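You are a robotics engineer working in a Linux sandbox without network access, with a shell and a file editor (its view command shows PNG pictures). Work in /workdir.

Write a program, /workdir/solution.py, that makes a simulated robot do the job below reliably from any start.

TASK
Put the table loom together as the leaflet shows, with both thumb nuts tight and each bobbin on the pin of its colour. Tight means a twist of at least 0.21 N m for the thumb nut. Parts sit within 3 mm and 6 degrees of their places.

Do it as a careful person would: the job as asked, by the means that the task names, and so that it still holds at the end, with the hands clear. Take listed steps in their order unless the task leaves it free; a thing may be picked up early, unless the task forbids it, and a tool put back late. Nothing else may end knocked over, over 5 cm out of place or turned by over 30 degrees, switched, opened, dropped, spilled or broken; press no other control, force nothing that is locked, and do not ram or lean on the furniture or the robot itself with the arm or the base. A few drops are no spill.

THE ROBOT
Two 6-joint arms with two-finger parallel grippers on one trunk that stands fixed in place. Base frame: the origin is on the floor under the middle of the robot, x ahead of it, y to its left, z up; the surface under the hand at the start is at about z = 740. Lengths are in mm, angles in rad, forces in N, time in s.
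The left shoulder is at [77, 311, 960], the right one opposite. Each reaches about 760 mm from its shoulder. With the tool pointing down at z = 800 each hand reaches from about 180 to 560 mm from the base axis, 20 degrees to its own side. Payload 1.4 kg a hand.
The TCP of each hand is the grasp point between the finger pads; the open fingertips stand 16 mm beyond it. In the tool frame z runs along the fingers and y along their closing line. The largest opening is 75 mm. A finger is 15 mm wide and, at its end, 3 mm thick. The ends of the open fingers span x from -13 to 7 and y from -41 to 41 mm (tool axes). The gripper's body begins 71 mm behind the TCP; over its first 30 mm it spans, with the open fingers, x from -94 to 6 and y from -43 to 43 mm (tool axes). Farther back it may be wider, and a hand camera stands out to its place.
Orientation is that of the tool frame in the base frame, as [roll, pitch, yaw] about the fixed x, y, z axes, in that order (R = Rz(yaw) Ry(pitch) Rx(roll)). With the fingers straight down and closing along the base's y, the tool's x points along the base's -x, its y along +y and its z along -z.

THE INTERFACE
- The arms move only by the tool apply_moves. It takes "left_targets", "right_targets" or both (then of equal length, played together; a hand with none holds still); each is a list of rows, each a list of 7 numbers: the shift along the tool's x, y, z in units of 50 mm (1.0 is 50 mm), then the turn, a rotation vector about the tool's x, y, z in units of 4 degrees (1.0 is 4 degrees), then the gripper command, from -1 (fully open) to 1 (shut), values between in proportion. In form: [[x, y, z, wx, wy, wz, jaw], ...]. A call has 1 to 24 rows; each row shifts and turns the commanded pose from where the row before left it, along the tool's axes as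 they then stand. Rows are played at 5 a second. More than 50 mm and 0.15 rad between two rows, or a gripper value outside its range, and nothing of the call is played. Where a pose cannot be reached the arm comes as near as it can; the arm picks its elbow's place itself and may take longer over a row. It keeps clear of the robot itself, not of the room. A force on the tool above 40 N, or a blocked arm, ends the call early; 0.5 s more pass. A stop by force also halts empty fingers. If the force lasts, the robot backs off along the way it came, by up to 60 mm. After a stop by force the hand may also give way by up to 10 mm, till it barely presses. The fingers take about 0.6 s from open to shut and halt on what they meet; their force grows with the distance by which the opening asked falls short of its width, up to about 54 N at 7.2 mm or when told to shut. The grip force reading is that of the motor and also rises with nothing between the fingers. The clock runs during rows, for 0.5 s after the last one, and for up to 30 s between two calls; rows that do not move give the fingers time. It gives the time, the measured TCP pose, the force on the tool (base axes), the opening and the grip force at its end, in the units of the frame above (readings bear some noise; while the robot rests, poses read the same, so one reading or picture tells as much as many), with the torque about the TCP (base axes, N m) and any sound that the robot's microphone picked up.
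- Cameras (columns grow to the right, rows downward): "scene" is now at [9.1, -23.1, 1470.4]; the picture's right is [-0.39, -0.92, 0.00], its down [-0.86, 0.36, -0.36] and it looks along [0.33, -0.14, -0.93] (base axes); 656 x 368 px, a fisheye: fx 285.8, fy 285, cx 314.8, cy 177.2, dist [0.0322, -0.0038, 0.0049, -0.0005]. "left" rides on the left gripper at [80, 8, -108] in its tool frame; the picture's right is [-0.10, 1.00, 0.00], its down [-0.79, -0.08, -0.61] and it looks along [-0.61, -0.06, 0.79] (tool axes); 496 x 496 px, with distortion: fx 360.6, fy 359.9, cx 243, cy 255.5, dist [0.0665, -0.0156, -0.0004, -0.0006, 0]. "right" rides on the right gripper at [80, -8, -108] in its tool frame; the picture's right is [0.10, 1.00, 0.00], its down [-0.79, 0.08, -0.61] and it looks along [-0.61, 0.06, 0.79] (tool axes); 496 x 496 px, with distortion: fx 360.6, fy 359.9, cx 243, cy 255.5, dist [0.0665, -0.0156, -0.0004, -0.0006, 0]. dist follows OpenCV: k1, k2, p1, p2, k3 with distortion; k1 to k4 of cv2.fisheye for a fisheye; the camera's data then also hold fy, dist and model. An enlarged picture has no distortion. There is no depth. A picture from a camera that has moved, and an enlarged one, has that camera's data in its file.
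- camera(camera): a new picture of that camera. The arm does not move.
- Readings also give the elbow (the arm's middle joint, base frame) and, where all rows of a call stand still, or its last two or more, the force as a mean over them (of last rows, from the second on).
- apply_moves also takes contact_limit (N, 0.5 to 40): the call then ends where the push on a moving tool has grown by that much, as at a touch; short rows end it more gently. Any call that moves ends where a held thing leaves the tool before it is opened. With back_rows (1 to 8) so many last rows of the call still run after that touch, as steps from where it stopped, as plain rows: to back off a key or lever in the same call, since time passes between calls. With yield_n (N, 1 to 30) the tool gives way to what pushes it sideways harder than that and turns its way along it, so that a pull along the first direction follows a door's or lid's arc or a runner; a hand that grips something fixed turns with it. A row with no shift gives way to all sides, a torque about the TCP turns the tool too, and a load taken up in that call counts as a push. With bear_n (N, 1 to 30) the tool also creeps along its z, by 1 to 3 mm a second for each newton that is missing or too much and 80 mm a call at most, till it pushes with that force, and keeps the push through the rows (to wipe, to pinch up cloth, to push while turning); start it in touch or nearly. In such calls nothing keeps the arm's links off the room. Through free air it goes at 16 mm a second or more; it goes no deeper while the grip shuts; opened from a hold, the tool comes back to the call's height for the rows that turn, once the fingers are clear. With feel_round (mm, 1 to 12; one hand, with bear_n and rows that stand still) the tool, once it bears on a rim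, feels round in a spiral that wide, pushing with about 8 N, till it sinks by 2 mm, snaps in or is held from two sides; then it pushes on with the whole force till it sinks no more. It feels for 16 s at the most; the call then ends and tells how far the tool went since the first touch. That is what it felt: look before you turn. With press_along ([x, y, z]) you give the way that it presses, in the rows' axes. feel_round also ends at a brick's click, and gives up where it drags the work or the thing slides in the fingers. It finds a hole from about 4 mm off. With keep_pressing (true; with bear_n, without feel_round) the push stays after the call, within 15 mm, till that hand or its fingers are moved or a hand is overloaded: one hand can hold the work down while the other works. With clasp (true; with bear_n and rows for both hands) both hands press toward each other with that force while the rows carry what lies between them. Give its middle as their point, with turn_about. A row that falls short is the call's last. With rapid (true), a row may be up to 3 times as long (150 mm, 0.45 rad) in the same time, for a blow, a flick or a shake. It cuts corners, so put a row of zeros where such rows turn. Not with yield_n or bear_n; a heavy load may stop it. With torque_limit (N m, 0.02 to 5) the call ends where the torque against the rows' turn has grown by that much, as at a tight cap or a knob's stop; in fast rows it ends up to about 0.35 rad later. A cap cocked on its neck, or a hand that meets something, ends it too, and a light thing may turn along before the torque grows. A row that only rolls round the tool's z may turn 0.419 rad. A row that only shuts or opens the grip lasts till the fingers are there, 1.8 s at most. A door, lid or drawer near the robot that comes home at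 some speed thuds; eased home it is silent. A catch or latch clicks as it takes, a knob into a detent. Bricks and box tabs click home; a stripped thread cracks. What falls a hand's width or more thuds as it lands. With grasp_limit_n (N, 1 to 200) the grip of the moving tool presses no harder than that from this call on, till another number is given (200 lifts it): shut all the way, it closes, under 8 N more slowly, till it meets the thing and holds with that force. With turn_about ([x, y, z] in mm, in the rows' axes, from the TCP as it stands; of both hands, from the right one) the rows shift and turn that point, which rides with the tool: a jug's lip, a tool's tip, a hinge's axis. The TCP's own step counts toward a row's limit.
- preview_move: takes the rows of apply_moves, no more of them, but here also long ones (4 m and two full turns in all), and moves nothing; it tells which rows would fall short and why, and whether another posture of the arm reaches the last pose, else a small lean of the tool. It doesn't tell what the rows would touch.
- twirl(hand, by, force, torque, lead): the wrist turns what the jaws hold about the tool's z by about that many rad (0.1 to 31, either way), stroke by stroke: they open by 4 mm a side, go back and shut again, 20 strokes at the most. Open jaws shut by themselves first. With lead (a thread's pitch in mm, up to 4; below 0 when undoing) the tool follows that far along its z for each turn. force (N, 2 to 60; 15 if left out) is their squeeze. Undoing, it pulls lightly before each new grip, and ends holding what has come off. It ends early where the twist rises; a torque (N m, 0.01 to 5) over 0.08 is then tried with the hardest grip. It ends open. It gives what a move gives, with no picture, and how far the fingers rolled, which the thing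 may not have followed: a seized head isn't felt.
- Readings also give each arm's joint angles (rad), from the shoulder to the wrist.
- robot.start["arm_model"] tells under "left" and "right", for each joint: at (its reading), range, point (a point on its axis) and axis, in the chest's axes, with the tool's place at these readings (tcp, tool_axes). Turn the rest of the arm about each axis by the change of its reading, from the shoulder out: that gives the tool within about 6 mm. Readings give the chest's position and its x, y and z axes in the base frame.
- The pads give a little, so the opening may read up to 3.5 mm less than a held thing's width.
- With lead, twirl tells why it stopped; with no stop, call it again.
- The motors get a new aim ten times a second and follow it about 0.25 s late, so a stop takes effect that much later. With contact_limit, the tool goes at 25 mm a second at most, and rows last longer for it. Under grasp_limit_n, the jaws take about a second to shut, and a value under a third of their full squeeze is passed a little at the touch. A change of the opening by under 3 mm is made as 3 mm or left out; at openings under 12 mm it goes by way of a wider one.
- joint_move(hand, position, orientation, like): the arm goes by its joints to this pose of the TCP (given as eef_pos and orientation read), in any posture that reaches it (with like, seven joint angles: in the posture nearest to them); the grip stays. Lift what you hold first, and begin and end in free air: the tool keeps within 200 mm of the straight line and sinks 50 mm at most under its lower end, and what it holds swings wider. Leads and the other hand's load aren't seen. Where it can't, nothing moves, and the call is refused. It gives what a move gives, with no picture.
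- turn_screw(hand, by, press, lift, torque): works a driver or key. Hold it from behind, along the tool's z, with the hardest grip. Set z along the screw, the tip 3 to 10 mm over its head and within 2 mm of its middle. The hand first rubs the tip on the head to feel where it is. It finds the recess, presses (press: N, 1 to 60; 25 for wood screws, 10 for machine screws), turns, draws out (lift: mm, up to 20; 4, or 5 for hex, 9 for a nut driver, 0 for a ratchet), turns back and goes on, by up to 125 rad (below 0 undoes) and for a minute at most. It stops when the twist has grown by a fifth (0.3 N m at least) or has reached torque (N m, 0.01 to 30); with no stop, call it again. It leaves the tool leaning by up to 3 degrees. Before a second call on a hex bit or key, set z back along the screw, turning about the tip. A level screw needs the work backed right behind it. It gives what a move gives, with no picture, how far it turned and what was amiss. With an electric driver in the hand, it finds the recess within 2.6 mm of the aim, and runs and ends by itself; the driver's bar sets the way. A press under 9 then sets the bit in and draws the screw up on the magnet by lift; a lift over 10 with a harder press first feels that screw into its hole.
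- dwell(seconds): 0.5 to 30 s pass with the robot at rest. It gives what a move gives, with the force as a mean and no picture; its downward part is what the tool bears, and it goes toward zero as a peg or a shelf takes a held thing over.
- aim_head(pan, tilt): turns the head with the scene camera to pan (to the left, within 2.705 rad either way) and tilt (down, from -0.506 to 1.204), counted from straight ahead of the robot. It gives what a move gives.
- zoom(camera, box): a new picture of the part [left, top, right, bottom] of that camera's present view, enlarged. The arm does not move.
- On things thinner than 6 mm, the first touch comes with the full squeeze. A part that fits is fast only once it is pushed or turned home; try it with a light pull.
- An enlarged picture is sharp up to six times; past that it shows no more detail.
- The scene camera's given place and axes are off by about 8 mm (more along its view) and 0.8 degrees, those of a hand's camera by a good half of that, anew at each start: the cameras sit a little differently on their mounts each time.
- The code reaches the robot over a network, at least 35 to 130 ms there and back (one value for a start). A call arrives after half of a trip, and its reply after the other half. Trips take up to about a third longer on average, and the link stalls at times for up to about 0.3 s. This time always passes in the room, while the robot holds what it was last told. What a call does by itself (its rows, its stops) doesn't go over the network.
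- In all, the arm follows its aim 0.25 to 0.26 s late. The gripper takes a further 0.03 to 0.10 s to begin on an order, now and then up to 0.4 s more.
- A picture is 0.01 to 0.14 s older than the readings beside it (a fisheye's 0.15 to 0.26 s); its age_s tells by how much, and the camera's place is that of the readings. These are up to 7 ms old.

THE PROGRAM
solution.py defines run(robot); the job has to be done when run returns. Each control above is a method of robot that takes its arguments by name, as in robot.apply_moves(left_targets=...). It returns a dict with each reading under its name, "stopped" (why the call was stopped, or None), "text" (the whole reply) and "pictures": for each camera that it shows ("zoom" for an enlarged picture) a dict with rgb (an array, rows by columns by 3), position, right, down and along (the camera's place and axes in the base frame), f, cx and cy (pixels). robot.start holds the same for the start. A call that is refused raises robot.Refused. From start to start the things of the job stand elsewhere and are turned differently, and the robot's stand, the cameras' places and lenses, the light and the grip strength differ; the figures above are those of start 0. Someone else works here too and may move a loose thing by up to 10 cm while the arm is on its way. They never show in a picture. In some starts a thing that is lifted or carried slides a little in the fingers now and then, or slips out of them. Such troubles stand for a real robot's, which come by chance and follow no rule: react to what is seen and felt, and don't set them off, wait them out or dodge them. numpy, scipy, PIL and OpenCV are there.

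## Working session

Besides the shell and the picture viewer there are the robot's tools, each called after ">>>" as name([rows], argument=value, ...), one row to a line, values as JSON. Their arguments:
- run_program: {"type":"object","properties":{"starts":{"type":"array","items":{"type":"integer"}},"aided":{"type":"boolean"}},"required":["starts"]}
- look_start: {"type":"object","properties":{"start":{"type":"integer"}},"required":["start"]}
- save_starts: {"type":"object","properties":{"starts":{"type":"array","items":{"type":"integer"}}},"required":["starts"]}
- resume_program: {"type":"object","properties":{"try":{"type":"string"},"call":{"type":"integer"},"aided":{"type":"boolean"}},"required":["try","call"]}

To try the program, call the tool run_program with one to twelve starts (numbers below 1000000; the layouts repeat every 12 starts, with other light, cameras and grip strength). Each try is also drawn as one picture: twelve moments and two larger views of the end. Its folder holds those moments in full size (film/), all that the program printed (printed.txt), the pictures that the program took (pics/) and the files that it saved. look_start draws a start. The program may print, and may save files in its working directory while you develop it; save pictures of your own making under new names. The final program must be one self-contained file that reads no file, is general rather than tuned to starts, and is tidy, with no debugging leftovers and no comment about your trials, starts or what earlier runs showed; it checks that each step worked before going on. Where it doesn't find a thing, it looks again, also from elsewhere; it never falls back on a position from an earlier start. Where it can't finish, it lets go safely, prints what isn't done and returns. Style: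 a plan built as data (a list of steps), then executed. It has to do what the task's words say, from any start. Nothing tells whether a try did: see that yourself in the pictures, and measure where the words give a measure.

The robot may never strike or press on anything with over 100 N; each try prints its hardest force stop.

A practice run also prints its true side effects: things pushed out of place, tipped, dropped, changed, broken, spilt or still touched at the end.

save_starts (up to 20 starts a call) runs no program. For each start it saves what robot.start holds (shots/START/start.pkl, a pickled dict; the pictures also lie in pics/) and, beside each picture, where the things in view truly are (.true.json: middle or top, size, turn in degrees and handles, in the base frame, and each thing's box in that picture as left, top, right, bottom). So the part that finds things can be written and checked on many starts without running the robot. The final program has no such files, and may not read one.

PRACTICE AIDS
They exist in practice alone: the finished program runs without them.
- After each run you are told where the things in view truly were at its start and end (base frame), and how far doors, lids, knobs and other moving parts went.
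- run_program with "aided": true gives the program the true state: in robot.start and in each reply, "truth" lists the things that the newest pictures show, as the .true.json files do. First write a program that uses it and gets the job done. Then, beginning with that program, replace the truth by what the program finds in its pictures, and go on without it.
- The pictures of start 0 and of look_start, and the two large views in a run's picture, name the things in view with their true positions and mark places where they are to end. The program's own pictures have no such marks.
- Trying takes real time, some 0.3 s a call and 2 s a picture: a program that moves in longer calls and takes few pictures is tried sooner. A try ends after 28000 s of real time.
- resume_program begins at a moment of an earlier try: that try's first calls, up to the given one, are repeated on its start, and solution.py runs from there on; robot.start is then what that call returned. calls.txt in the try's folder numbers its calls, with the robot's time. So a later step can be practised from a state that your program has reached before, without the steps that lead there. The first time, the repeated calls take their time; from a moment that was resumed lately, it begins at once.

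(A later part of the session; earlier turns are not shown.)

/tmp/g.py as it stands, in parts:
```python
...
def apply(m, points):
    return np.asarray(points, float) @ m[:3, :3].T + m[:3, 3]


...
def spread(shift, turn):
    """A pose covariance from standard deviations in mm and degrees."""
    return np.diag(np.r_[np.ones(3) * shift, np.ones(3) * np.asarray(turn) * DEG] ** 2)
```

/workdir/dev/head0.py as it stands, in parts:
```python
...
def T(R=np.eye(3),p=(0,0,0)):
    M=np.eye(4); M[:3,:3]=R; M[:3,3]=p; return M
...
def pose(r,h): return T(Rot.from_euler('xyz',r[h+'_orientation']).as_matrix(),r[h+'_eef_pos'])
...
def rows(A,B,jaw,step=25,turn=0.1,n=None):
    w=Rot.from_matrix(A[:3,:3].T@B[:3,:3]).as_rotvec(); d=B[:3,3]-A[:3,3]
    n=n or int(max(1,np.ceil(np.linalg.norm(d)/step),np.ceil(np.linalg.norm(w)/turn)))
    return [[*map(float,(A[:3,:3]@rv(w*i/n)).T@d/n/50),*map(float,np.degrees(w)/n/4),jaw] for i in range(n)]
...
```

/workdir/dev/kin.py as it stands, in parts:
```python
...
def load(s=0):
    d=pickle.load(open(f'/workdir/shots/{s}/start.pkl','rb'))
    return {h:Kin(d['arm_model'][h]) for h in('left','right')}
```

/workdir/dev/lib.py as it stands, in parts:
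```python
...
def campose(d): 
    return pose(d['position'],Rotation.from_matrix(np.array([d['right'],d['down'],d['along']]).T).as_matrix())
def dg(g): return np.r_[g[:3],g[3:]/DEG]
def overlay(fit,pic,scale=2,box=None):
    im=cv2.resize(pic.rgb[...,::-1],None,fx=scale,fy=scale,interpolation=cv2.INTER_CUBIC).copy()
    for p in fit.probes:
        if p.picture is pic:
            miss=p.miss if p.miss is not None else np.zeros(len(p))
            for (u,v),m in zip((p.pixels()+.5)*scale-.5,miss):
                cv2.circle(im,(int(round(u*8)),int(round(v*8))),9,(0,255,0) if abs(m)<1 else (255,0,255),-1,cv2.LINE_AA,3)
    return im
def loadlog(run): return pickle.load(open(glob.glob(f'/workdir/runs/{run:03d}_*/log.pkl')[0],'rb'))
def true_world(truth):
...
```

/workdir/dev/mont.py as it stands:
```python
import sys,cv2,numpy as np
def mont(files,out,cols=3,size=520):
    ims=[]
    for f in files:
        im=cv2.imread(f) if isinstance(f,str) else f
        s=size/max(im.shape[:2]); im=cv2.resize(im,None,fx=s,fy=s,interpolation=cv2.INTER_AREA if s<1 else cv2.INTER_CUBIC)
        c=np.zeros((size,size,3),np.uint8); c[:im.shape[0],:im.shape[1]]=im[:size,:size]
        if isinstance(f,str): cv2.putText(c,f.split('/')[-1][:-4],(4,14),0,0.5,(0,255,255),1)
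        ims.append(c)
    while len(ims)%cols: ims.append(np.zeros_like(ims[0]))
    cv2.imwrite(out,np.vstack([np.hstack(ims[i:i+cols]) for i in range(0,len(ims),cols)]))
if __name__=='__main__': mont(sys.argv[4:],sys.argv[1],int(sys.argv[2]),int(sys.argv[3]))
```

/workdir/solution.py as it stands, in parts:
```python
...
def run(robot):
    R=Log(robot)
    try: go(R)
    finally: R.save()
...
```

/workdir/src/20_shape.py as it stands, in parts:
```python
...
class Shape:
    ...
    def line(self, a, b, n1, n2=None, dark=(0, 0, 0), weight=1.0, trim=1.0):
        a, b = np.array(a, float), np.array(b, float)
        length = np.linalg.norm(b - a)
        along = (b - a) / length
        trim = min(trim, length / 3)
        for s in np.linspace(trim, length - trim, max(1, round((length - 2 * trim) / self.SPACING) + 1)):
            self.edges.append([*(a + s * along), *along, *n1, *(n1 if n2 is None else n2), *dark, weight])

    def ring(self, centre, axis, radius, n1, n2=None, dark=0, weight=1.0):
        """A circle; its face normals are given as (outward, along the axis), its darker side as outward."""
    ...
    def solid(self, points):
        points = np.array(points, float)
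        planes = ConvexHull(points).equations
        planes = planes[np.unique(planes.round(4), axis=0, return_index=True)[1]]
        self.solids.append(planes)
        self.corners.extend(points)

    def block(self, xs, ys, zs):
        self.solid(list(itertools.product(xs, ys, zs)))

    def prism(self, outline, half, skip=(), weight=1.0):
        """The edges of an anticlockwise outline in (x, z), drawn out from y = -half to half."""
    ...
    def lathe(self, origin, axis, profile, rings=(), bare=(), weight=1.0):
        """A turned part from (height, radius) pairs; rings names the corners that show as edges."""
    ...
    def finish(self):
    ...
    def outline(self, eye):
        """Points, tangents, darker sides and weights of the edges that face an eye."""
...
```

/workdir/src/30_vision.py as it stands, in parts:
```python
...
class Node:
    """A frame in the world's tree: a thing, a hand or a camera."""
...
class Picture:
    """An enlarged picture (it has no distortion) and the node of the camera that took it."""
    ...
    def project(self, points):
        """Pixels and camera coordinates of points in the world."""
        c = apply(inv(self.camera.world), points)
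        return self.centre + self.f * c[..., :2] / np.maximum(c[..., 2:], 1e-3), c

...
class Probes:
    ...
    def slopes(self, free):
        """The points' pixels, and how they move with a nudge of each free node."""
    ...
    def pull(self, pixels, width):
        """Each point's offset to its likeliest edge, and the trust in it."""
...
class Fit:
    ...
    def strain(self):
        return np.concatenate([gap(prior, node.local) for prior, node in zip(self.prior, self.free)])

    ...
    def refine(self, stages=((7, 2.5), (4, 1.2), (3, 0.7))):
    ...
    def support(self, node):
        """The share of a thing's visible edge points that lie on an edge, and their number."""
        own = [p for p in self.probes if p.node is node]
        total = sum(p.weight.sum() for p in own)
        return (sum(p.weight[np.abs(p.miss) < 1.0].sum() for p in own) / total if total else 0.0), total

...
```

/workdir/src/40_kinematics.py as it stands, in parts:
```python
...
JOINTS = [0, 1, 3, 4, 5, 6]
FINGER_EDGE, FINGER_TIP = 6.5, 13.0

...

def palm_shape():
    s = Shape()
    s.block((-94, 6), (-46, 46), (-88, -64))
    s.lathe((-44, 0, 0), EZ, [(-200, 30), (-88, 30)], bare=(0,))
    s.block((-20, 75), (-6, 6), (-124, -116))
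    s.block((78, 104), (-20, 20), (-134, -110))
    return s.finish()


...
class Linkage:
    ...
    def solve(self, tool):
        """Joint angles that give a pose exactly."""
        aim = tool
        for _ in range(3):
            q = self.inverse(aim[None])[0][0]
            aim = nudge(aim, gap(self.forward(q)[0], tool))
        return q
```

View /tmp/a.png

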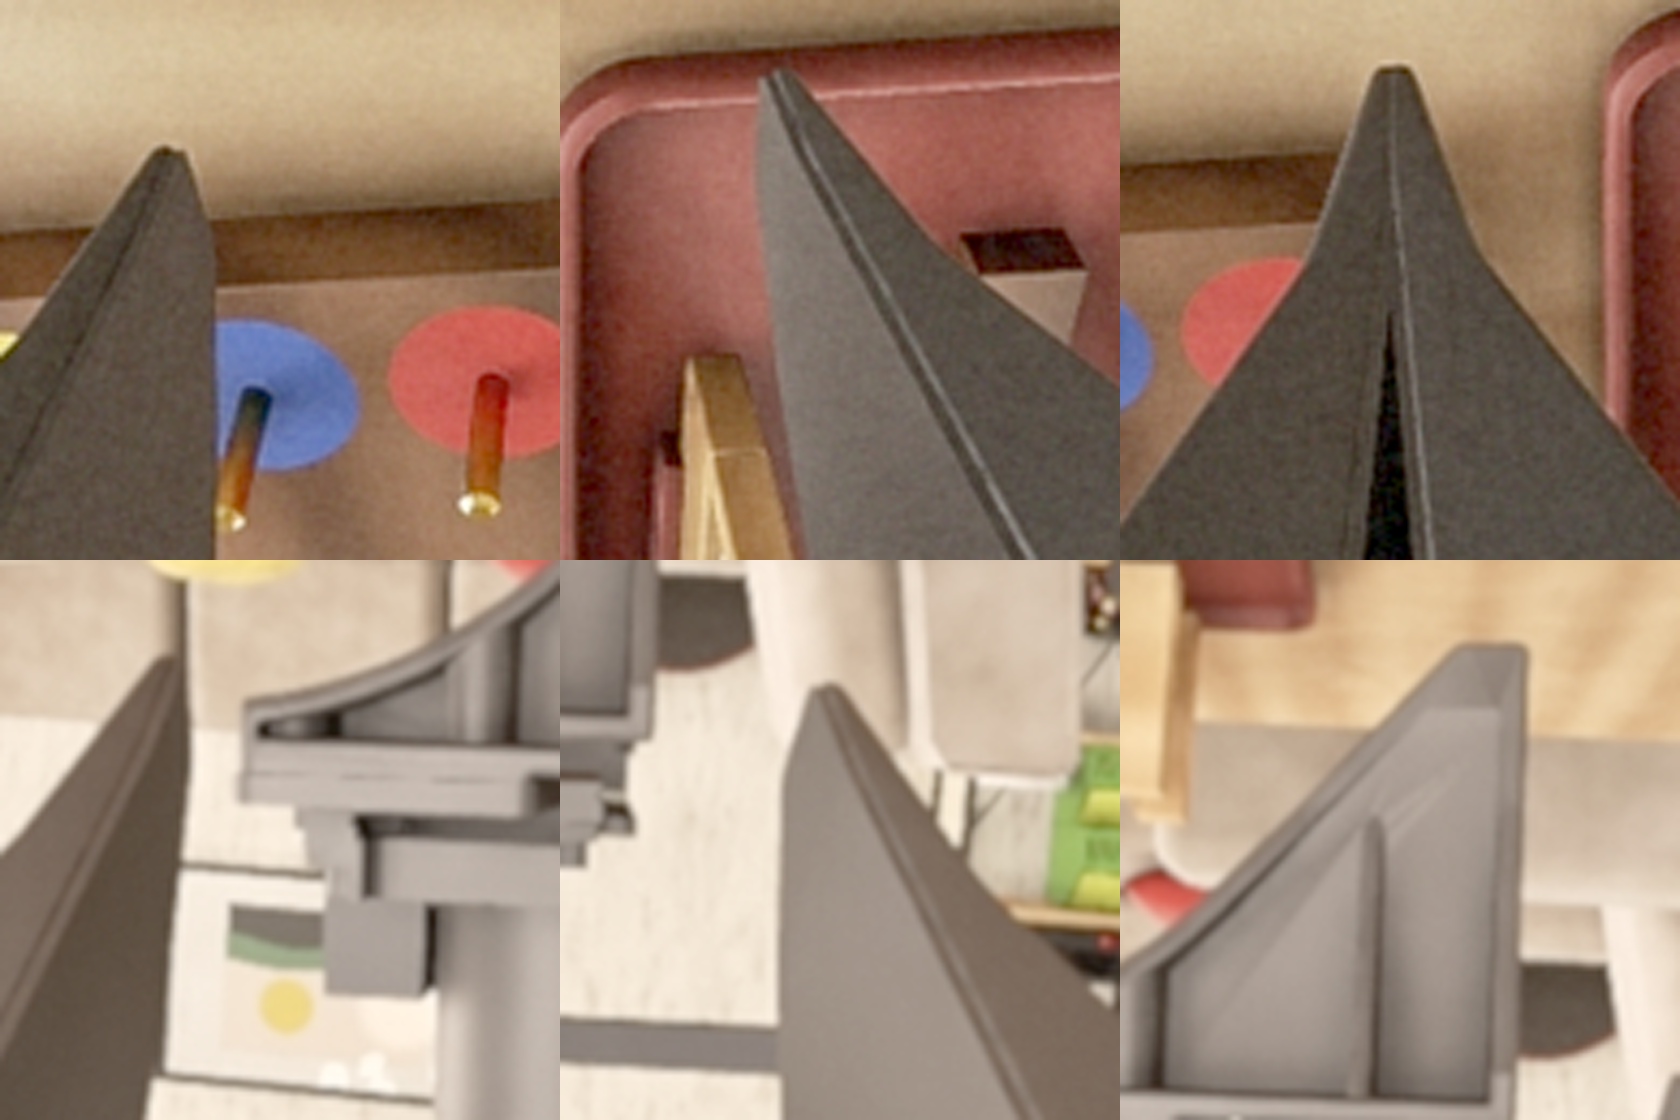

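```bash
cd /workdir && cat > dev/shapefit.py <<'E'
from scipy.spatial import cKDTree
def shapefit(build,P,sd,fits,rounds=4,stages=((4,1.2),(3,0.7)),verbose=True):
    """build(P) -> {key: Shape}; nodes carry .key; fits: list of Fit"""
    names=list(sd); P0=dict(P); S=np.array([sd[n] for n in names])
    for it in range(rounds):
        sh=build(P); dsh=[build({**P,n:P[n]+0.02}) for n in names]
        H=np.diag(1/S**2); g=-np.array([P[n]-P0[n] for n in names])/S**2; tot=0
        for f in fits:
            for n in set(f.things)|set(f.blockers):
                if getattr(n,'key',None) in sh: n.shape=sh[n.key]
            tot+=f.refine(stages)
            A=f.stiffness.copy(); a=-f.stiffness@f.strain(); B=np.zeros((len(A),len(names)))
            for p in f.probes:
                px,sl=p.slopes(f.free); rows=np.einsum('nk,nkj->nj',p.normal,sl); off,tr=p.pull(px,stages[-1][1])
                J=np.zeros((len(p),len(names))); key=getattr(p.node,'key',None)
                if key in sh:
                    eye=apply(inv(p.node.world),p.picture.camera.at)
                    pts,tan,_,_=sh[key].outline(eye); t0=tan[cKDTree(pts).query(p.points)[1]]
                    for j,d in enumerate(dsh):
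                        q,t,_,_=d[key].outline(eye)
                        dist,idx=cKDTree(np.c_[q,t*2]).query(np.c_[p.points,t0*2])
                        v=q[idx]-p.points; v-=t[idx]*(v*t[idx]).sum(1,keepdims=True); v[np.linalg.norm(v,axis=1)>0.06]=0
                        J[:,j]=((p.picture.project(apply(p.node.world,p.points+v))[0]-px)*p.normal).sum(1)/0.02
                A+=rows.T@(rows*tr[:,None]); a+=rows.T@(off*tr); B+=rows.T@(J*tr[:,None]); H+=J.T@(J*tr[:,None]); g+=J.T@(off*tr)
            H-=B.T@np.linalg.solve(A,B); g-=B.T@np.linalg.solve(A,a)
        d=np.linalg.solve(H,g); C=np.sqrt(np.diag(np.linalg.inv(H)))
        for n,x in zip(names,d): P[n]+=x
        if verbose: print(it,round(tot,1),' '.join(f'{n}={P[n]:.2f}' for n in names),flush=True)
    print('sd',' '.join(f'{n}={c:.2f}' for n,c in zip(names,C)))
    return P
def undist(d):
    K=np.array([[d['f'],0,d['cx']],[0,d['fy'],d['cy']],[0,0,1]]); K2=K.copy(); K2[1,1]=K2[0,0]
    return dict(d,rgb=cv2.undistort(d['rgb'],K,np.array(d['dist']),None,K2))
def readpose(r,h): return pose(r[h+'_eef_pos'],Rotation.from_euler('xyz',r[h+'_orientation']).as_matrix())
E
cat > /tmp/v.py <<'E'
exec(open('/workdir/dev/lib.py').read()); exec(open('/workdir/dev/shapefit.py').read())
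def fs(side,P):
    s=Shape(); E=P['E']
    tip,knee,heel=(E,side*P['ty'],P['tz']),(E,side*P['ky'],P['kz']),(E,side*P['hy'],-45)
    pt,pm,ph=(P['px'],0,P['tz']),(P['mx'],side*0.5,-10),(P['hx'],side*1.5,-28)
    s.line(tip,knee,EX,dark=-side*EY); s.line(knee,heel,EX,dark=-side*EY)
    s.line(pt,pm,-side*EY,dark=EX,weight=0.5); s.line(pm,ph,-side*EY,dark=EX,weight=0.5)
    s.line((E,0,P['tz']),pt,-side*EY,dark=-EZ,weight=1)
    s.line((E,0,P['tz']),tip,EX,dark=-EZ,weight=3,trim=0.7)
    s.solid([tip,knee,(E,0,P['tz']),pt,(P['px'],side*P['ty'],P['tz']),(E,side*.6,P['kz']),pm,(P['mx'],side*5,-10)])
    s.solid([knee,heel,(E,side*.6,P['kz']),(E,side*3,-60),(E,side*24,-60),pm,ph,(P['hx'],side*10,-28),(-40,side*3,-60),(-40,side*24,-60)])
    return s.finish()
P=dict(E=6.5,ty=2.0,tz=14,ky=6.6,kz=-13,hy=20.5,px=-4.5,mx=-22,hx=-37)
build=lambda P:{s:fs(s,P) for s in(-1,1)}
sh=build(P); fits=[]
L=loadlog(6)
for st in range(12):
    S=pickle.load(open(f'/workdir/shots/{st}/start.pkl','rb'))
    for h in('left','right'):
        d=undist(S['pictures'][h]); cam=Node('c',inv(readpose(S,h))@campose(d),cov=spread(3,0.5))
        fg=[Node('f',pose((0,s*S[h+'_width']/2,0)),sh[s]) for s in(-1,1)]
        for n,s in zip(fg,(-1,1)): n.key=s
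        fits.append(Fit([Picture(d,cam)],fg,[cam],fg).run())
# three openings of one camera
hand=[Node('h',pose((1000*k,0,0))) for k in range(3)]
P=shapefit(build,P,dict(E=.3,ty=1,tz=3,ky=2,kz=4,hy=3,px=3,mx=5,hx=5),fits,6,((6,2),(3,1)))
P=shapefit(build,P,dict(E=.3,ty=1,tz=3,ky=2,kz=4,hy=3,px=3,mx=5,hx=5),fits,3)
G=np.array([dg(f.strain()) for f in fits]); print(G[::2].mean(0),G[1::2].mean(0),G.std(0)); print(G[:6]); print([round(f.support(f.things[0])[0],2) for f in fits])
print(np.sqrt(np.diag(fits[0].posterior))/np.r_[1,1,1,DEG,DEG,DEG])
mont([overlay(f,f.pictures[0],3)[560:1260,330:1130] for f in fits[:6]],'/tmp/a.png',3,640)
E
time python3 /tmp/v.py
```

```text
0 1217.2 E=6.41 ty=2.40 tz=16.00 ky=7.22 kz=-10.93 hy=21.49 px=-4.84 mx=-25.57 hx=-40.65
1 1591.6 E=6.39 ty=2.54 tz=15.67 ky=7.36 kz=-11.17 hy=21.48 px=-5.29 mx=-26.73 hx=-41.70
2 1781.5 E=6.39 ty=2.61 tz=15.33 ky=7.39 kz=-11.38 hy=21.43 px=-5.55 mx=-26.88 hx=-41.87
3 1791.4 E=6.40 ty=2.60 tz=15.21 ky=7.37 kz=-11.48 hy=21.39 px=-5.68 mx=-26.98 hx=-41.96
4 1797.8 E=6.40 ty=2.60 tz=15.20 ky=7.37 kz=-11.50 hy=21.37 px=-5.72 mx=-27.02 hx=-41.99
5 1798.6 E=6.40 ty=2.60 tz=15.21 ky=7.36 kz=-11.49 hy=21.37 px=-5.74 mx=-27.03 hx=-42.00
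sd E=0.27 ty=0.07 tz=0.59 ky=0.10 kz=0.62 hy=0.26 px=0.40 mx=0.52 hx=0.50
0 1690.0 E=6.28 ty=2.59 tz=15.49 ky=7.36 kz=-11.23 hy=21.48 px=-5.86 mx=-27.29 hx=-42.25
1 1706.7 E=6.28 ty=2.61 tz=15.50 ky=7.38 kz=-11.19 hy=21.51 px=-5.87 mx=-27.24 hx=-42.25
2 1707.8 E=6.28 ty=2.61 tz=15.52 ky=7.38 kz=-11.17 hy=21.51 px=-5.89 mx=-27.23 hx=-42.27
sd E=0.27 ty=0.07 tz=0.59 ky=0.10 kz=0.63 hy=0.26 px=0.42 mx=0.53 hx=0.51
[ 0.08 -0.26  0.3   0.05  0.06 -0.07] [ 0.96 -0.35 -1.15 -0.05 -0.02 -0.03] [3.25 2.63 3.98 0.27 0.24 0.22]
[[ 0.21  0.87  0.96 -0.35  0.47  0.06]
 [ 2.32 -2.4   3.01  0.17  0.04  0.22]
 [-2.52  5.88  3.56 -0.34  0.03 -0.3 ]
 [ 0.57 -3.97 -1.74 -0.37  0.24  0.43]
 [ 0.64  0.06 -3.88  0.21 -0.3  -0.23]
 [ 0.64  1.1   1.15  0.01 -0.36 -0.05]]
[np.float64(0.98), np.float64(1.0), np.float64(0.82), np.float64(1.0), np.float64(0.94), np.float64(0.98), np.float64(0.87), np.float64(1.0), np.float64(0.84), np.float64(0.98), np.float64(0.94), np.float64(1.0), np.float64(0.96), np.float64(1.0), np.float64(0.92), np.float64(1.0), np.float64(0.91), np.float64(0.95), np.float64(0.96), np.float64(0.97), np.float64(0.92), np.float64(1.0), np.float64(0.87), np.float64(1.0)]
[0.29 0.79 0.37 0.18 0.17 0.27]
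real	0m6.872s
user	0m10.166s
sys	0m0.954s
```

View /tmp/a.png

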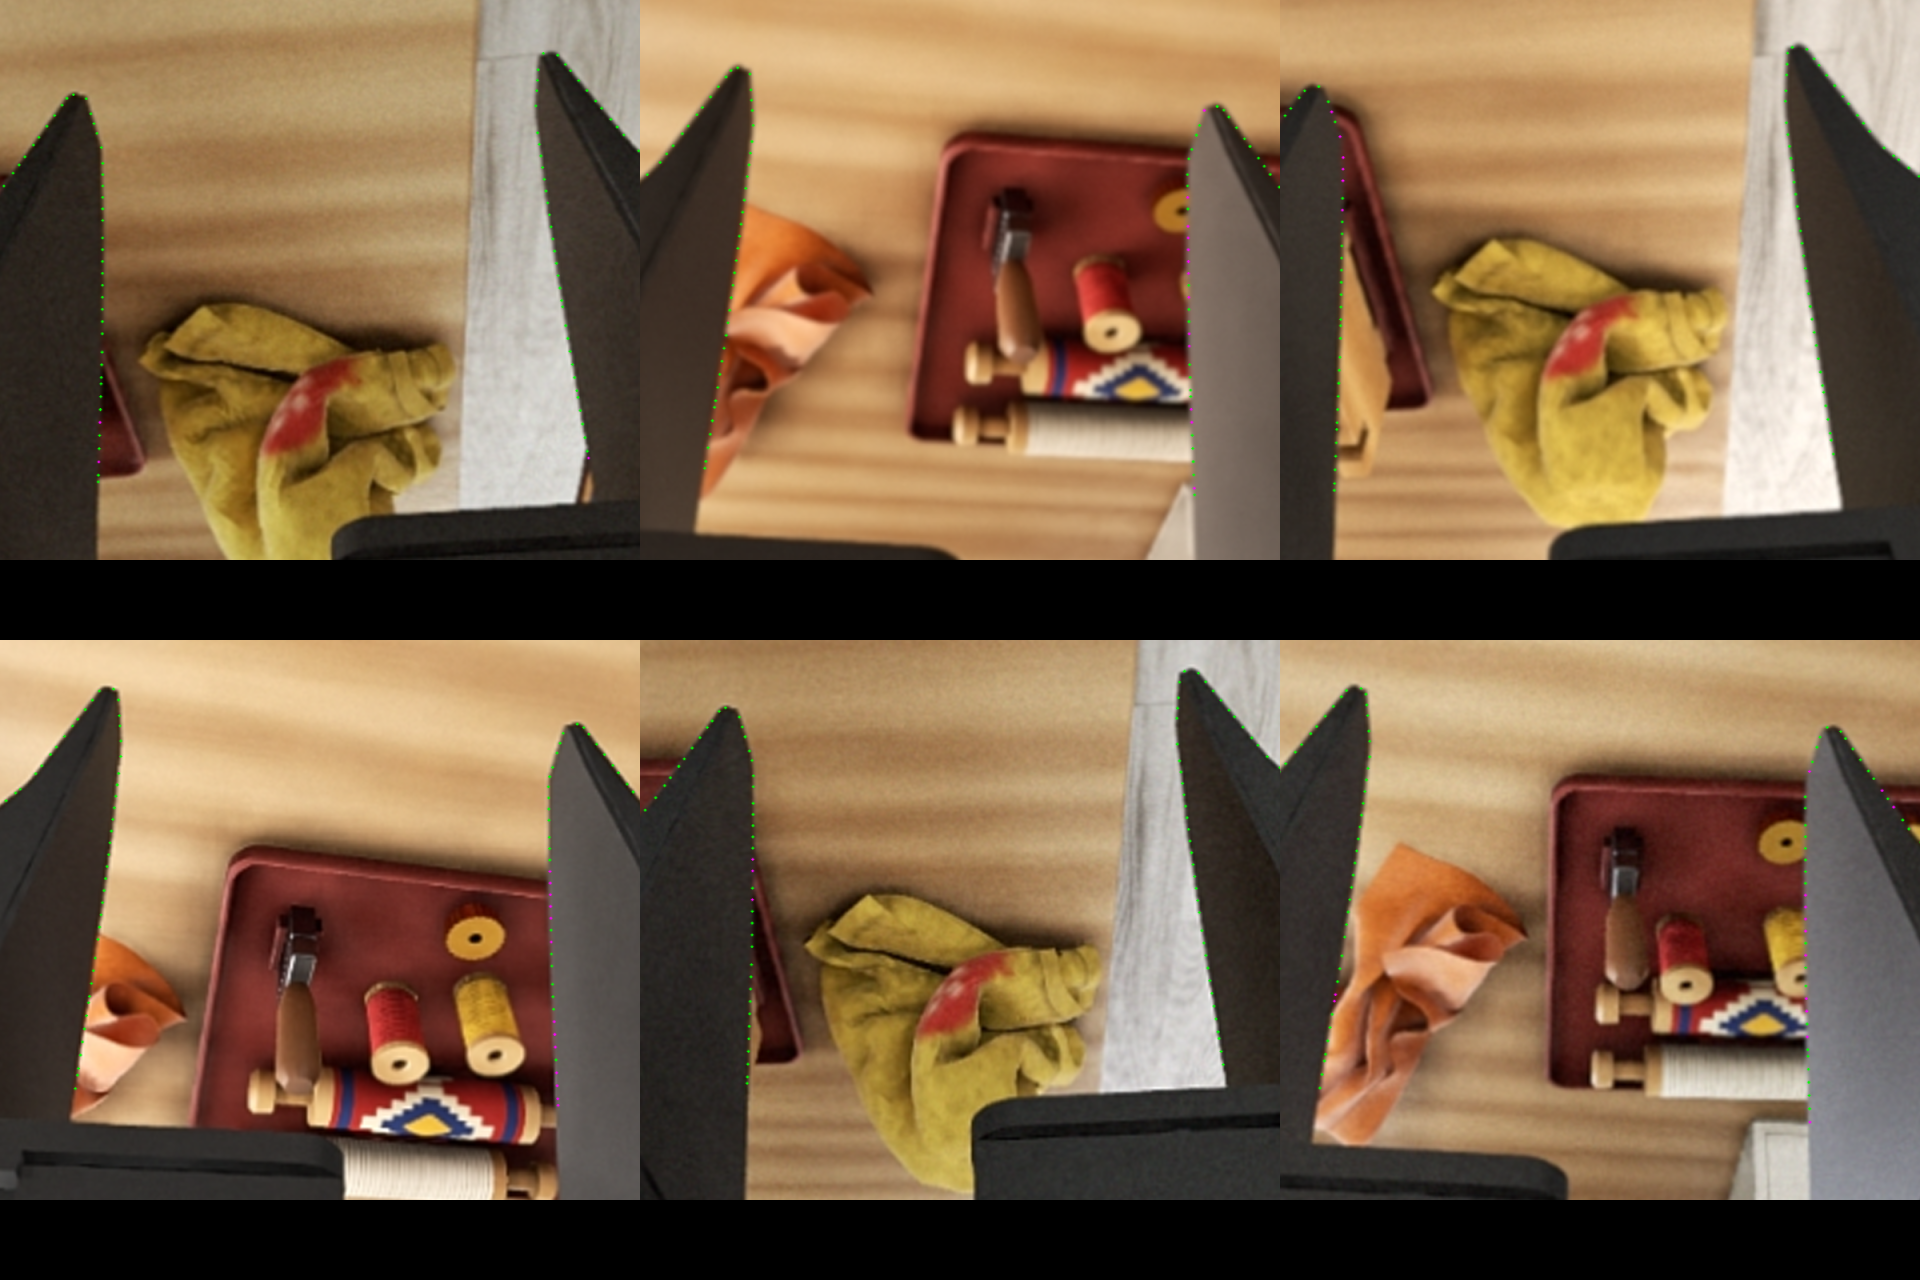

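```bash
cd /workdir && python3 - <<'E'
import re
s=open('src/40_kinematics.py').read()
a=s.index('FINGER_EDGE, FINGER_TIP'); b=s.index('def palm_shape')
s=s[:a]+'''FINGER_EDGE, FINGER_TIP = 6.3, 15.5


def finger_shape(side):
    """A finger, with its pad in the plane y = 0."""
    s = Shape()
    end, tip, knee, heel = ((FINGER_EDGE, side * y, z) for y, z in ((0, 15.5), (2.6, 15.5), (7.4, -11.2), (21.5, -45)))
    pad = [(-5.9, 0, 15.5), (-27.2, side * 0.5, -10), (-42.3, side * 1.5, -28)]
    s.line(tip, knee, EX, dark=-side * EY)
    s.line(knee, heel, EX, dark=-side * EY)
    s.line(end, tip, EX, dark=-EZ, weight=3, trim=0.7)
    s.line(end, pad[0], -side * EY, dark=-EZ)
    s.line(pad[0], pad[1], -side * EY, dark=EX, weight=0.5)
    s.line(pad[1], pad[2], -side * EY, dark=EX, weight=0.5)
    waist = (FINGER_EDGE, side * 0.6, -11.2)
    s.solid([end, tip, knee, waist, *pad[:2], (-5.9, side * 2.6, 15.5), (-27.2, side * 5, -10)])
    s.solid([knee, heel, waist, *pad[1:], (-42.3, side * 10, -28),
             *itertools.product((FINGER_EDGE, -60), (side * 3, side * 25), (-62,))])
    return s.finish()


'''+s[b:]
open('src/40_kinematics.py','w').write(s)
E
sed -i '/    PLANES = 14/d' src/20_shape.py
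python3 dev/mont.py /tmp/a.png 6 310 $(ls runs/005_start0/pics/*_zoom.png | tail -n +6 | head -30) ; python3 dev/mont.py /tmp/b.png 4 460 runs/004_start0/pics/0{31,33,36,38,40,44,46,49,51,55,09,11}_zoom.png
```

```text
(no output)
```

View /tmp/b.png

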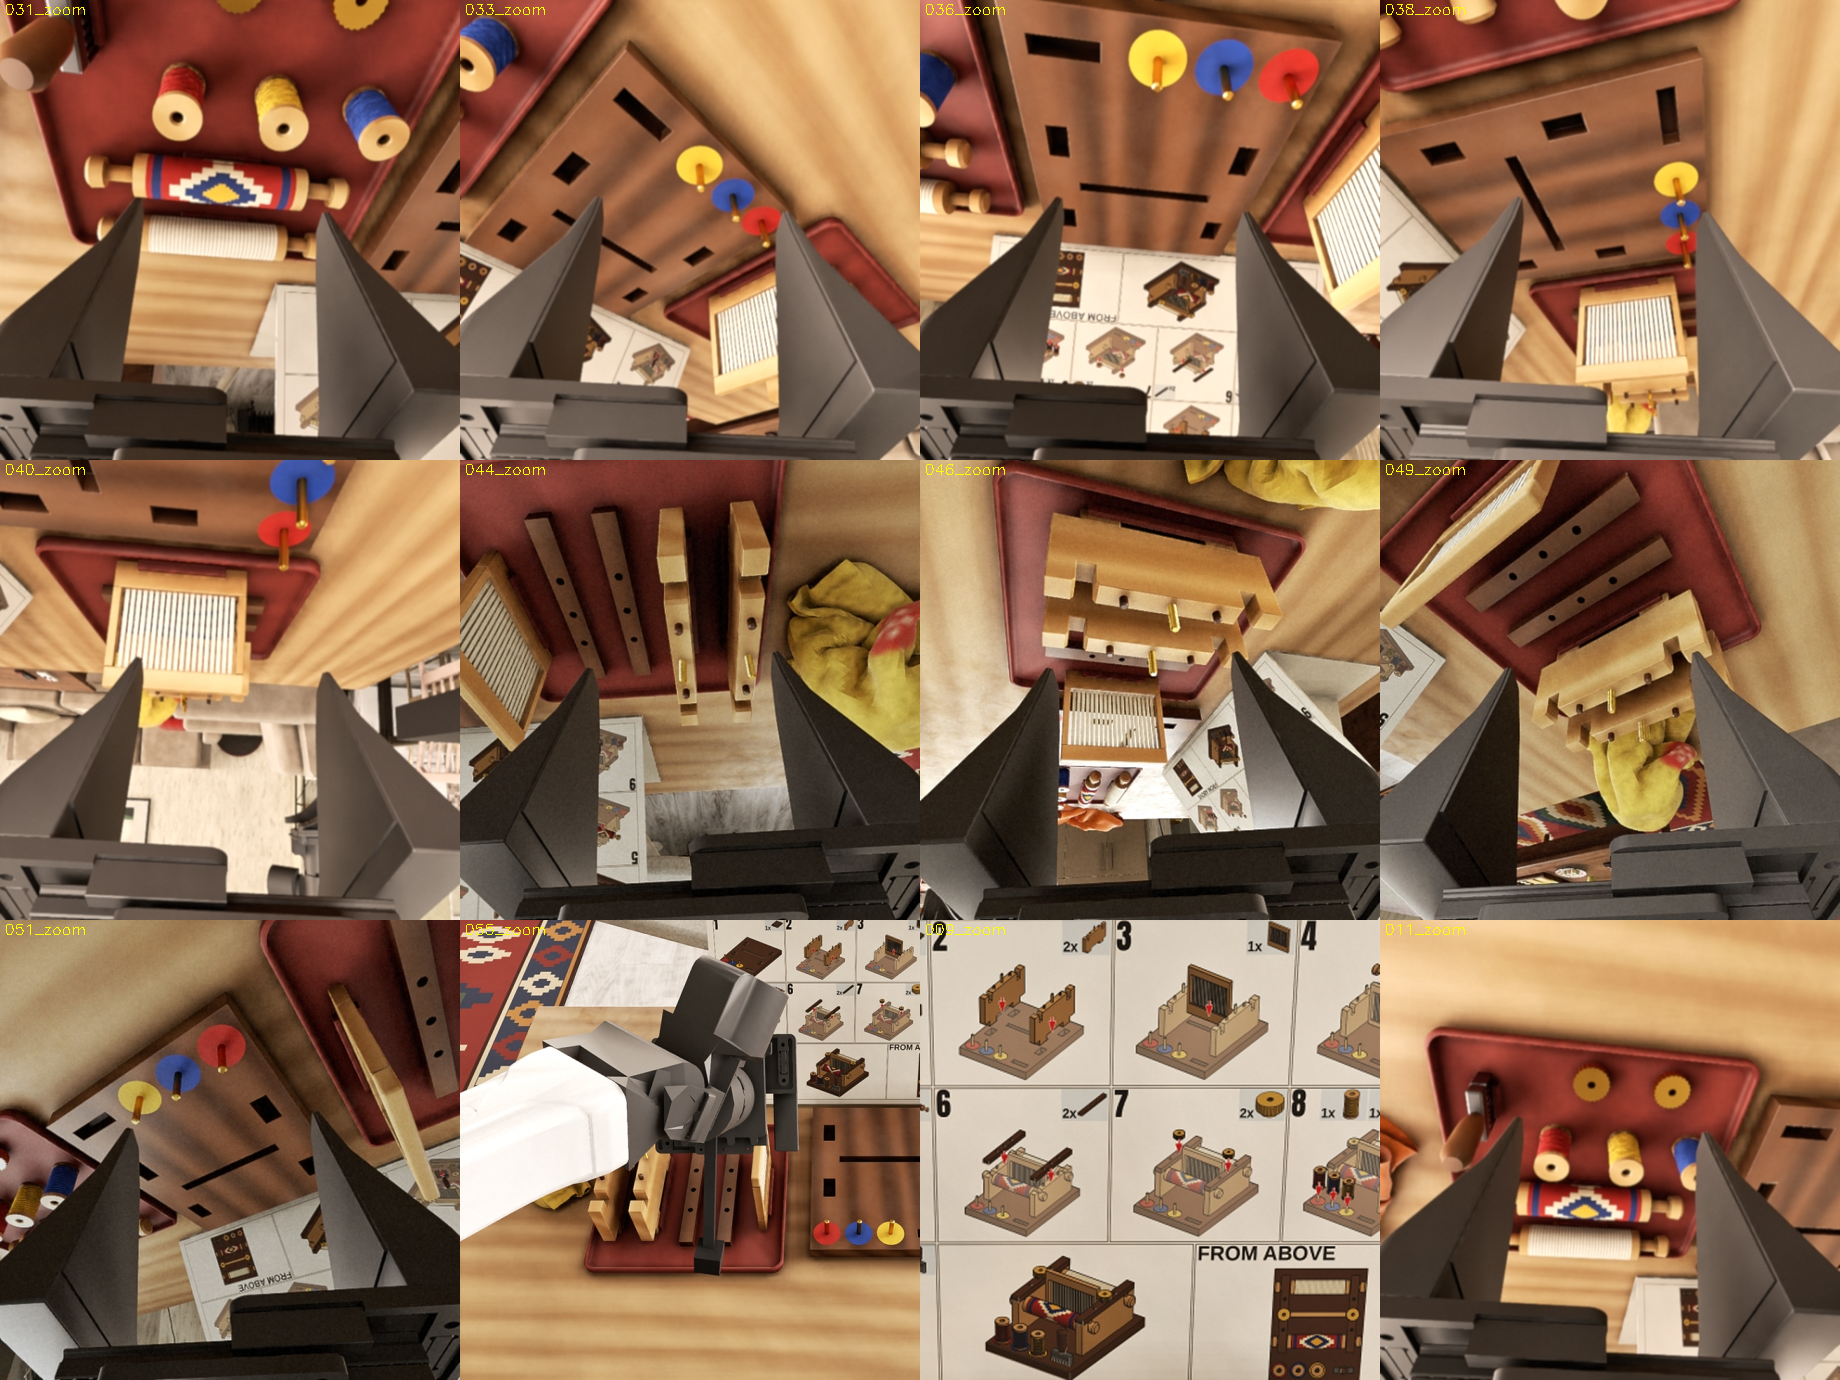

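```bash
cd /workdir && cat > /tmp/v.py <<'E'
exec(open('/workdir/dev/lib.py').read()); exec(open('/workdir/dev/shapefit.py').read())
L4=loadlog(4)
def build(P):
    out={}
    s=Shape(); floor=84-P['nd']; a,b=60+P['nw'],60-P['nw']; T=P['st']
    half=[(35,14),(35,0),(65,0),(65,14),(P['sl'],14),(P['sl'],T),(a,T),(a,floor),(b,floor),(b,T)]
    s.prism(half+[(-x,z) for x,z in half[::-1]],P['sh'])
    s.block((-P['sl'],P['sl']),(-P['sh'],P['sh']),(14,floor)); s.block((-b,b),(-P['sh'],P['sh']),(14,T))
    s.lathe((0,0,0),EZ,[(84,P['sr']),(104.5,P['sr']),(106,1.5)],bare=(1,))
    for e in(-1,1):
        s.block((e*a,e*P['sl']),(-P['sh'],P['sh']),(14,T)); s.block((e*35,e*65),(-8,8),(0,15))
        s.lathe((e*P['dx'],0,0),EZ,[(84,P['dr']),(P['dz']-1,P['dr']),(P['dz'],P['dr']-1)],rings=(0,2),bare=(1,))
    out['side']=s.finish()
    s=Shape(); half=[(P['bl'],P['br']),(P['bl'],P['ar']),(P['k0'],P['ar']),(P['k0'],P['kr']),(P['k1'],P['kr']),(99,P['ke'])]
    s.lathe((0,0,0),EX,[(-h,r) for h,r in half[::-1]]+half,rings=(0,1,2,3,4,5,6,7,8,9,10,11))
    for e in(-1,1): s.ring(EX*e*P['wl'],EX,P['br'],(1,0))
    out['roller']=s.finish()
    s=Shape(); s.lathe((0,0,0),EZ,[(0,P['fr']),(P['f0'],P['fr']),(P['f0'],P['yr']),(45-P['f0'],P['yr']),(45-P['f0'],P['fr']),(P['bt'],P['fr'])],rings=(0,4,5))
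    s.ring(EZ*45,EZ,P['bh'],(0,1),dark=-1,weight=.5); out['bobbin']=s.finish()
    s=Shape(); s.lathe((0,0,0),EZ,[(P['n0'],P['nr']),(P['nt'],P['nr'])],rings=(0,1)); s.ring(EZ*P['nt'],EZ,P['nh'],(0,1),dark=-1); out['nut']=s.finish()
    s=Shape(); s.prism([(-P['cl'],P['c0']),(P['cl'],P['c0']),(P['cl'],P['ct']),(-P['cl'],P['ct'])],P['ch']); s.block((-P['cl'],P['cl']),(-P['ch'],P['ch']),(0,P['ct']))
    s.lathe((0,0,0),EZ,[(P['ct'],P['r0']),(52,P['r1']),(68,P['r2']),(84,P['r3']),(92,P['r4'])],rings=(4,)); out['comb']=s.finish()
    s=Shape(); s.prism([(-P['hl'],0),(P['hl'],0),(P['hl'],P['ht']),(-P['hl'],P['ht'])],P['hh']); s.block((-P['hl'],P['hl']),(-P['hh'],P['hh']),(0,P['ht']))
    for side in(-1,1):
        for a,b in(((-P['wx'],P['w0']),(P['wx'],P['w0'])),((-P['wx'],P['w1']),(P['wx'],P['w1'])),((-P['wx'],P['w0']),(-P['wx'],P['w1'])),((P['wx'],P['w0']),(P['wx'],P['w1']))):
            s.line((a[0],side*P['hh'],a[1]),(b[0],side*P['hh'],b[1]),side*EY,weight=.5)
    out['heddle']=s.finish()
    s=Shape(); s.prism([(-P['rl'],0),(P['rl'],0),(P['rl'],P['rt']),(-P['rl'],P['rt'])],P['rw']); s.block((-P['rl'],P['rl']),(-P['rw'],P['rw']),(0,P['rt']))
    for x in(-P['rx'],0,P['rx']): s.ring(np.array([x,0,P['rt']]),EZ,P['rh'] if x else P['rc'],(0,1),dark=-1)
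    out['rail']=s.finish()
    return out
P=dict(nd=18,nw=9,st=84,sl=85,sh=8,sr=3,dx=34,dr=3,dz=92,bl=65,br=16,ar=6,k0=85,kr=12,k1=95,ke=8,wl=56,fr=14,f0=3,yr=13,bt=45,bh=4.5,n0=2,nr=14.2,nt=15,nh=3.3,
 cl=22,c0=0,ct=38,ch=6,r0=6,r1=8.5,r2=9.5,r3=10,r4=6.5,hl=60,ht=118,hh=5,wx=50,w0=26,w1=102,rl=85,rt=12,rw=9,rx=34,rh=3.7,rc=3.7)
sh=build(P); fits=[]; FG={s:finger_shape(s) for s in(-1,1)}; palm=palm_shape()
for run in('004_start0','005_start0','005_start12','006_start0'):
    L=pickle.load(open(f'/workdir/runs/{run}/log.pkl','rb'))
    if run!='006_start0':
        W=true_world(L4[10][2]['truth'])+[n for n in true_world(L4[38][2]['truth']) if 'frame' in n.name]
        for n in W:
            n.key=[k for k in SHAPES if k in n.name][0]; n.shape=sh.get(n.key,n.shape)
        idx=[i for i,(n,k,r) in enumerate(L) if n=='zoom' and k['camera']=='scene'][:5]
        cam=Node('scene',campose(L[idx[0]][2]['pictures']['zoom']),cov=spread(8,0.8))
        pics=[Picture(L[i][2]['pictures']['zoom'],cam) for i in idx]
        Fit(pics,W,[cam],W).run()
        f=Fit(pics,W,[cam]+[n for n in W if 'board' not in n.name],W); f.refine(); f.tag=run+' scene'; fits.append(f)
    m=L[0][2]
    for i,(n,k,r) in enumerate(L):
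        if 'left_eef_pos' in r: m=r
        if n=='zoom' and k['camera']!='scene' and (run[:3]!='005' or i%3==0):
            h=k['camera']; Tt=readpose(m,h); hand=Node('hand',Tt,palm,cov=spread(7,3),margin=3)
            fg=[Node('f',pose((0,s*m[h+'_width']/2,0)),FG[s],hand,margin=5) for s in(-1,1)]
            d=r['pictures']['zoom']; c=Node('cam',inv(Tt)@campose(d),parent=hand)
            f=Fit([Picture(d,c)],W,[hand],W+[hand]+fg).run(); f.tag=f'{run} {i}'
            sup=sum(p.weight[np.abs(p.miss)<1].sum() for p in f.probes)/max(1,sum(p.weight.sum() for p in f.probes))
            if sup>0.45 or run=='006_start0' and i<12: fits.append(f)
            f.pictures[0].maps={}
print(len(fits))
sd={k:1.5 for k in P}
P=shapefit(build,P,sd,fits,3,((6,2),(5,1.5)),False); P=shapefit(build,P,sd,fits,2,verbose=False)
print(' '.join(f'{n}={P[n]:.2f}' for n in P))
ims=[overlay(f,f.pictures[0],2) for f in fits if f.tag in('006_start0 4','006_start0 8','006_start0 11','006_start0 31','004_start0 35','004_start0 40')]
print([f.tag for f in fits])
f=fits[0]; ims+=[overlay(f,p,2) for p in f.pictures[2:]]
mont(ims[-6:] if len(ims)<6 else ims[:4]+ims[-2:],'/tmp/a.png',3,660)
E
time python3 /tmp/v.py
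```

```text
24
sd nd=0.11 nw=0.04 st=0.07 sl=0.05 sh=0.01 sr=0.05 dx=0.06 dr=0.04 dz=0.13 bl=0.04 br=0.02 ar=0.03 k0=0.05 kr=0.04 k1=0.05 ke=0.08 wl=0.04 fr=0.02 f0=0.07 yr=0.02 bt=0.06 bh=0.06 n0=0.17 nr=0.02 nt=0.08 nh=0.03 cl=0.06 c0=1.50 ct=0.11 ch=0.05 r0=0.11 r1=0.09 r2=0.08 r3=0.09 r4=0.07 hl=0.08 ht=0.11 hh=0.02 wx=0.14 w0=0.18 w1=0.19 rl=0.06 rt=0.09 rw=0.01 rx=0.07 rh=0.04 rc=0.06
sd nd=0.13 nw=0.05 st=0.08 sl=0.05 sh=0.02 sr=0.06 dx=0.07 dr=0.04 dz=0.14 bl=0.04 br=0.02 ar=0.04 k0=0.06 kr=0.05 k1=0.05 ke=0.08 wl=0.04 fr=0.02 f0=0.08 yr=0.03 bt=0.07 bh=0.07 n0=0.25 nr=0.02 nt=0.11 nh=0.04 cl=0.06 c0=0.22 ct=0.15 ch=0.09 r0=0.18 r1=0.14 r2=0.12 r3=0.15 r4=0.08 hl=0.13 ht=0.13 hh=0.03 wx=0.14 w0=0.25 w1=0.23 rl=0.06 rt=0.10 rw=0.02 rx=0.07 rh=0.05 rc=0.07
nd=18.92 nw=8.21 st=83.46 sl=84.90 sh=8.01 sr=3.11 dx=34.03 dr=2.87 dz=91.55 bl=64.10 br=16.39 ar=5.95 k0=86.16 kr=11.62 k1=96.02 ke=9.15 wl=54.99 fr=14.18 f0=4.35 yr=13.52 bt=44.72 bh=4.34 n0=2.13 nr=14.20 nt=14.55 nh=3.01 cl=21.67 c0=-0.22 ct=36.87 ch=5.66 r0=6.01 r1=8.76 r2=9.21 r3=9.72 r4=6.13 hl=60.74 ht=117.77 hh=4.60 wx=51.28 w0=26.17 w1=100.14 rl=85.21 rt=11.60 rw=9.06 rx=34.05 rh=3.32 rc=3.31
['004_start0 scene', '004_start0 11', '004_start0 30', '004_start0 32', '004_start0 36', '004_start0 41', '005_start0 scene', '005_start0 12', '005_start0 18', '005_start0 24', '005_start0 30', '005_start0 48', '005_start0 54', '005_start12 scene', '005_start12 12', '005_start12 18', '005_start12 30', '005_start12 36', '005_start12 42', '005_start12 48', '005_start12 54', '006_start0 4', '006_start0 8', '006_start0 11']
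real	0m57.332s
user	1m15.210s
sys	0m1.334s
```

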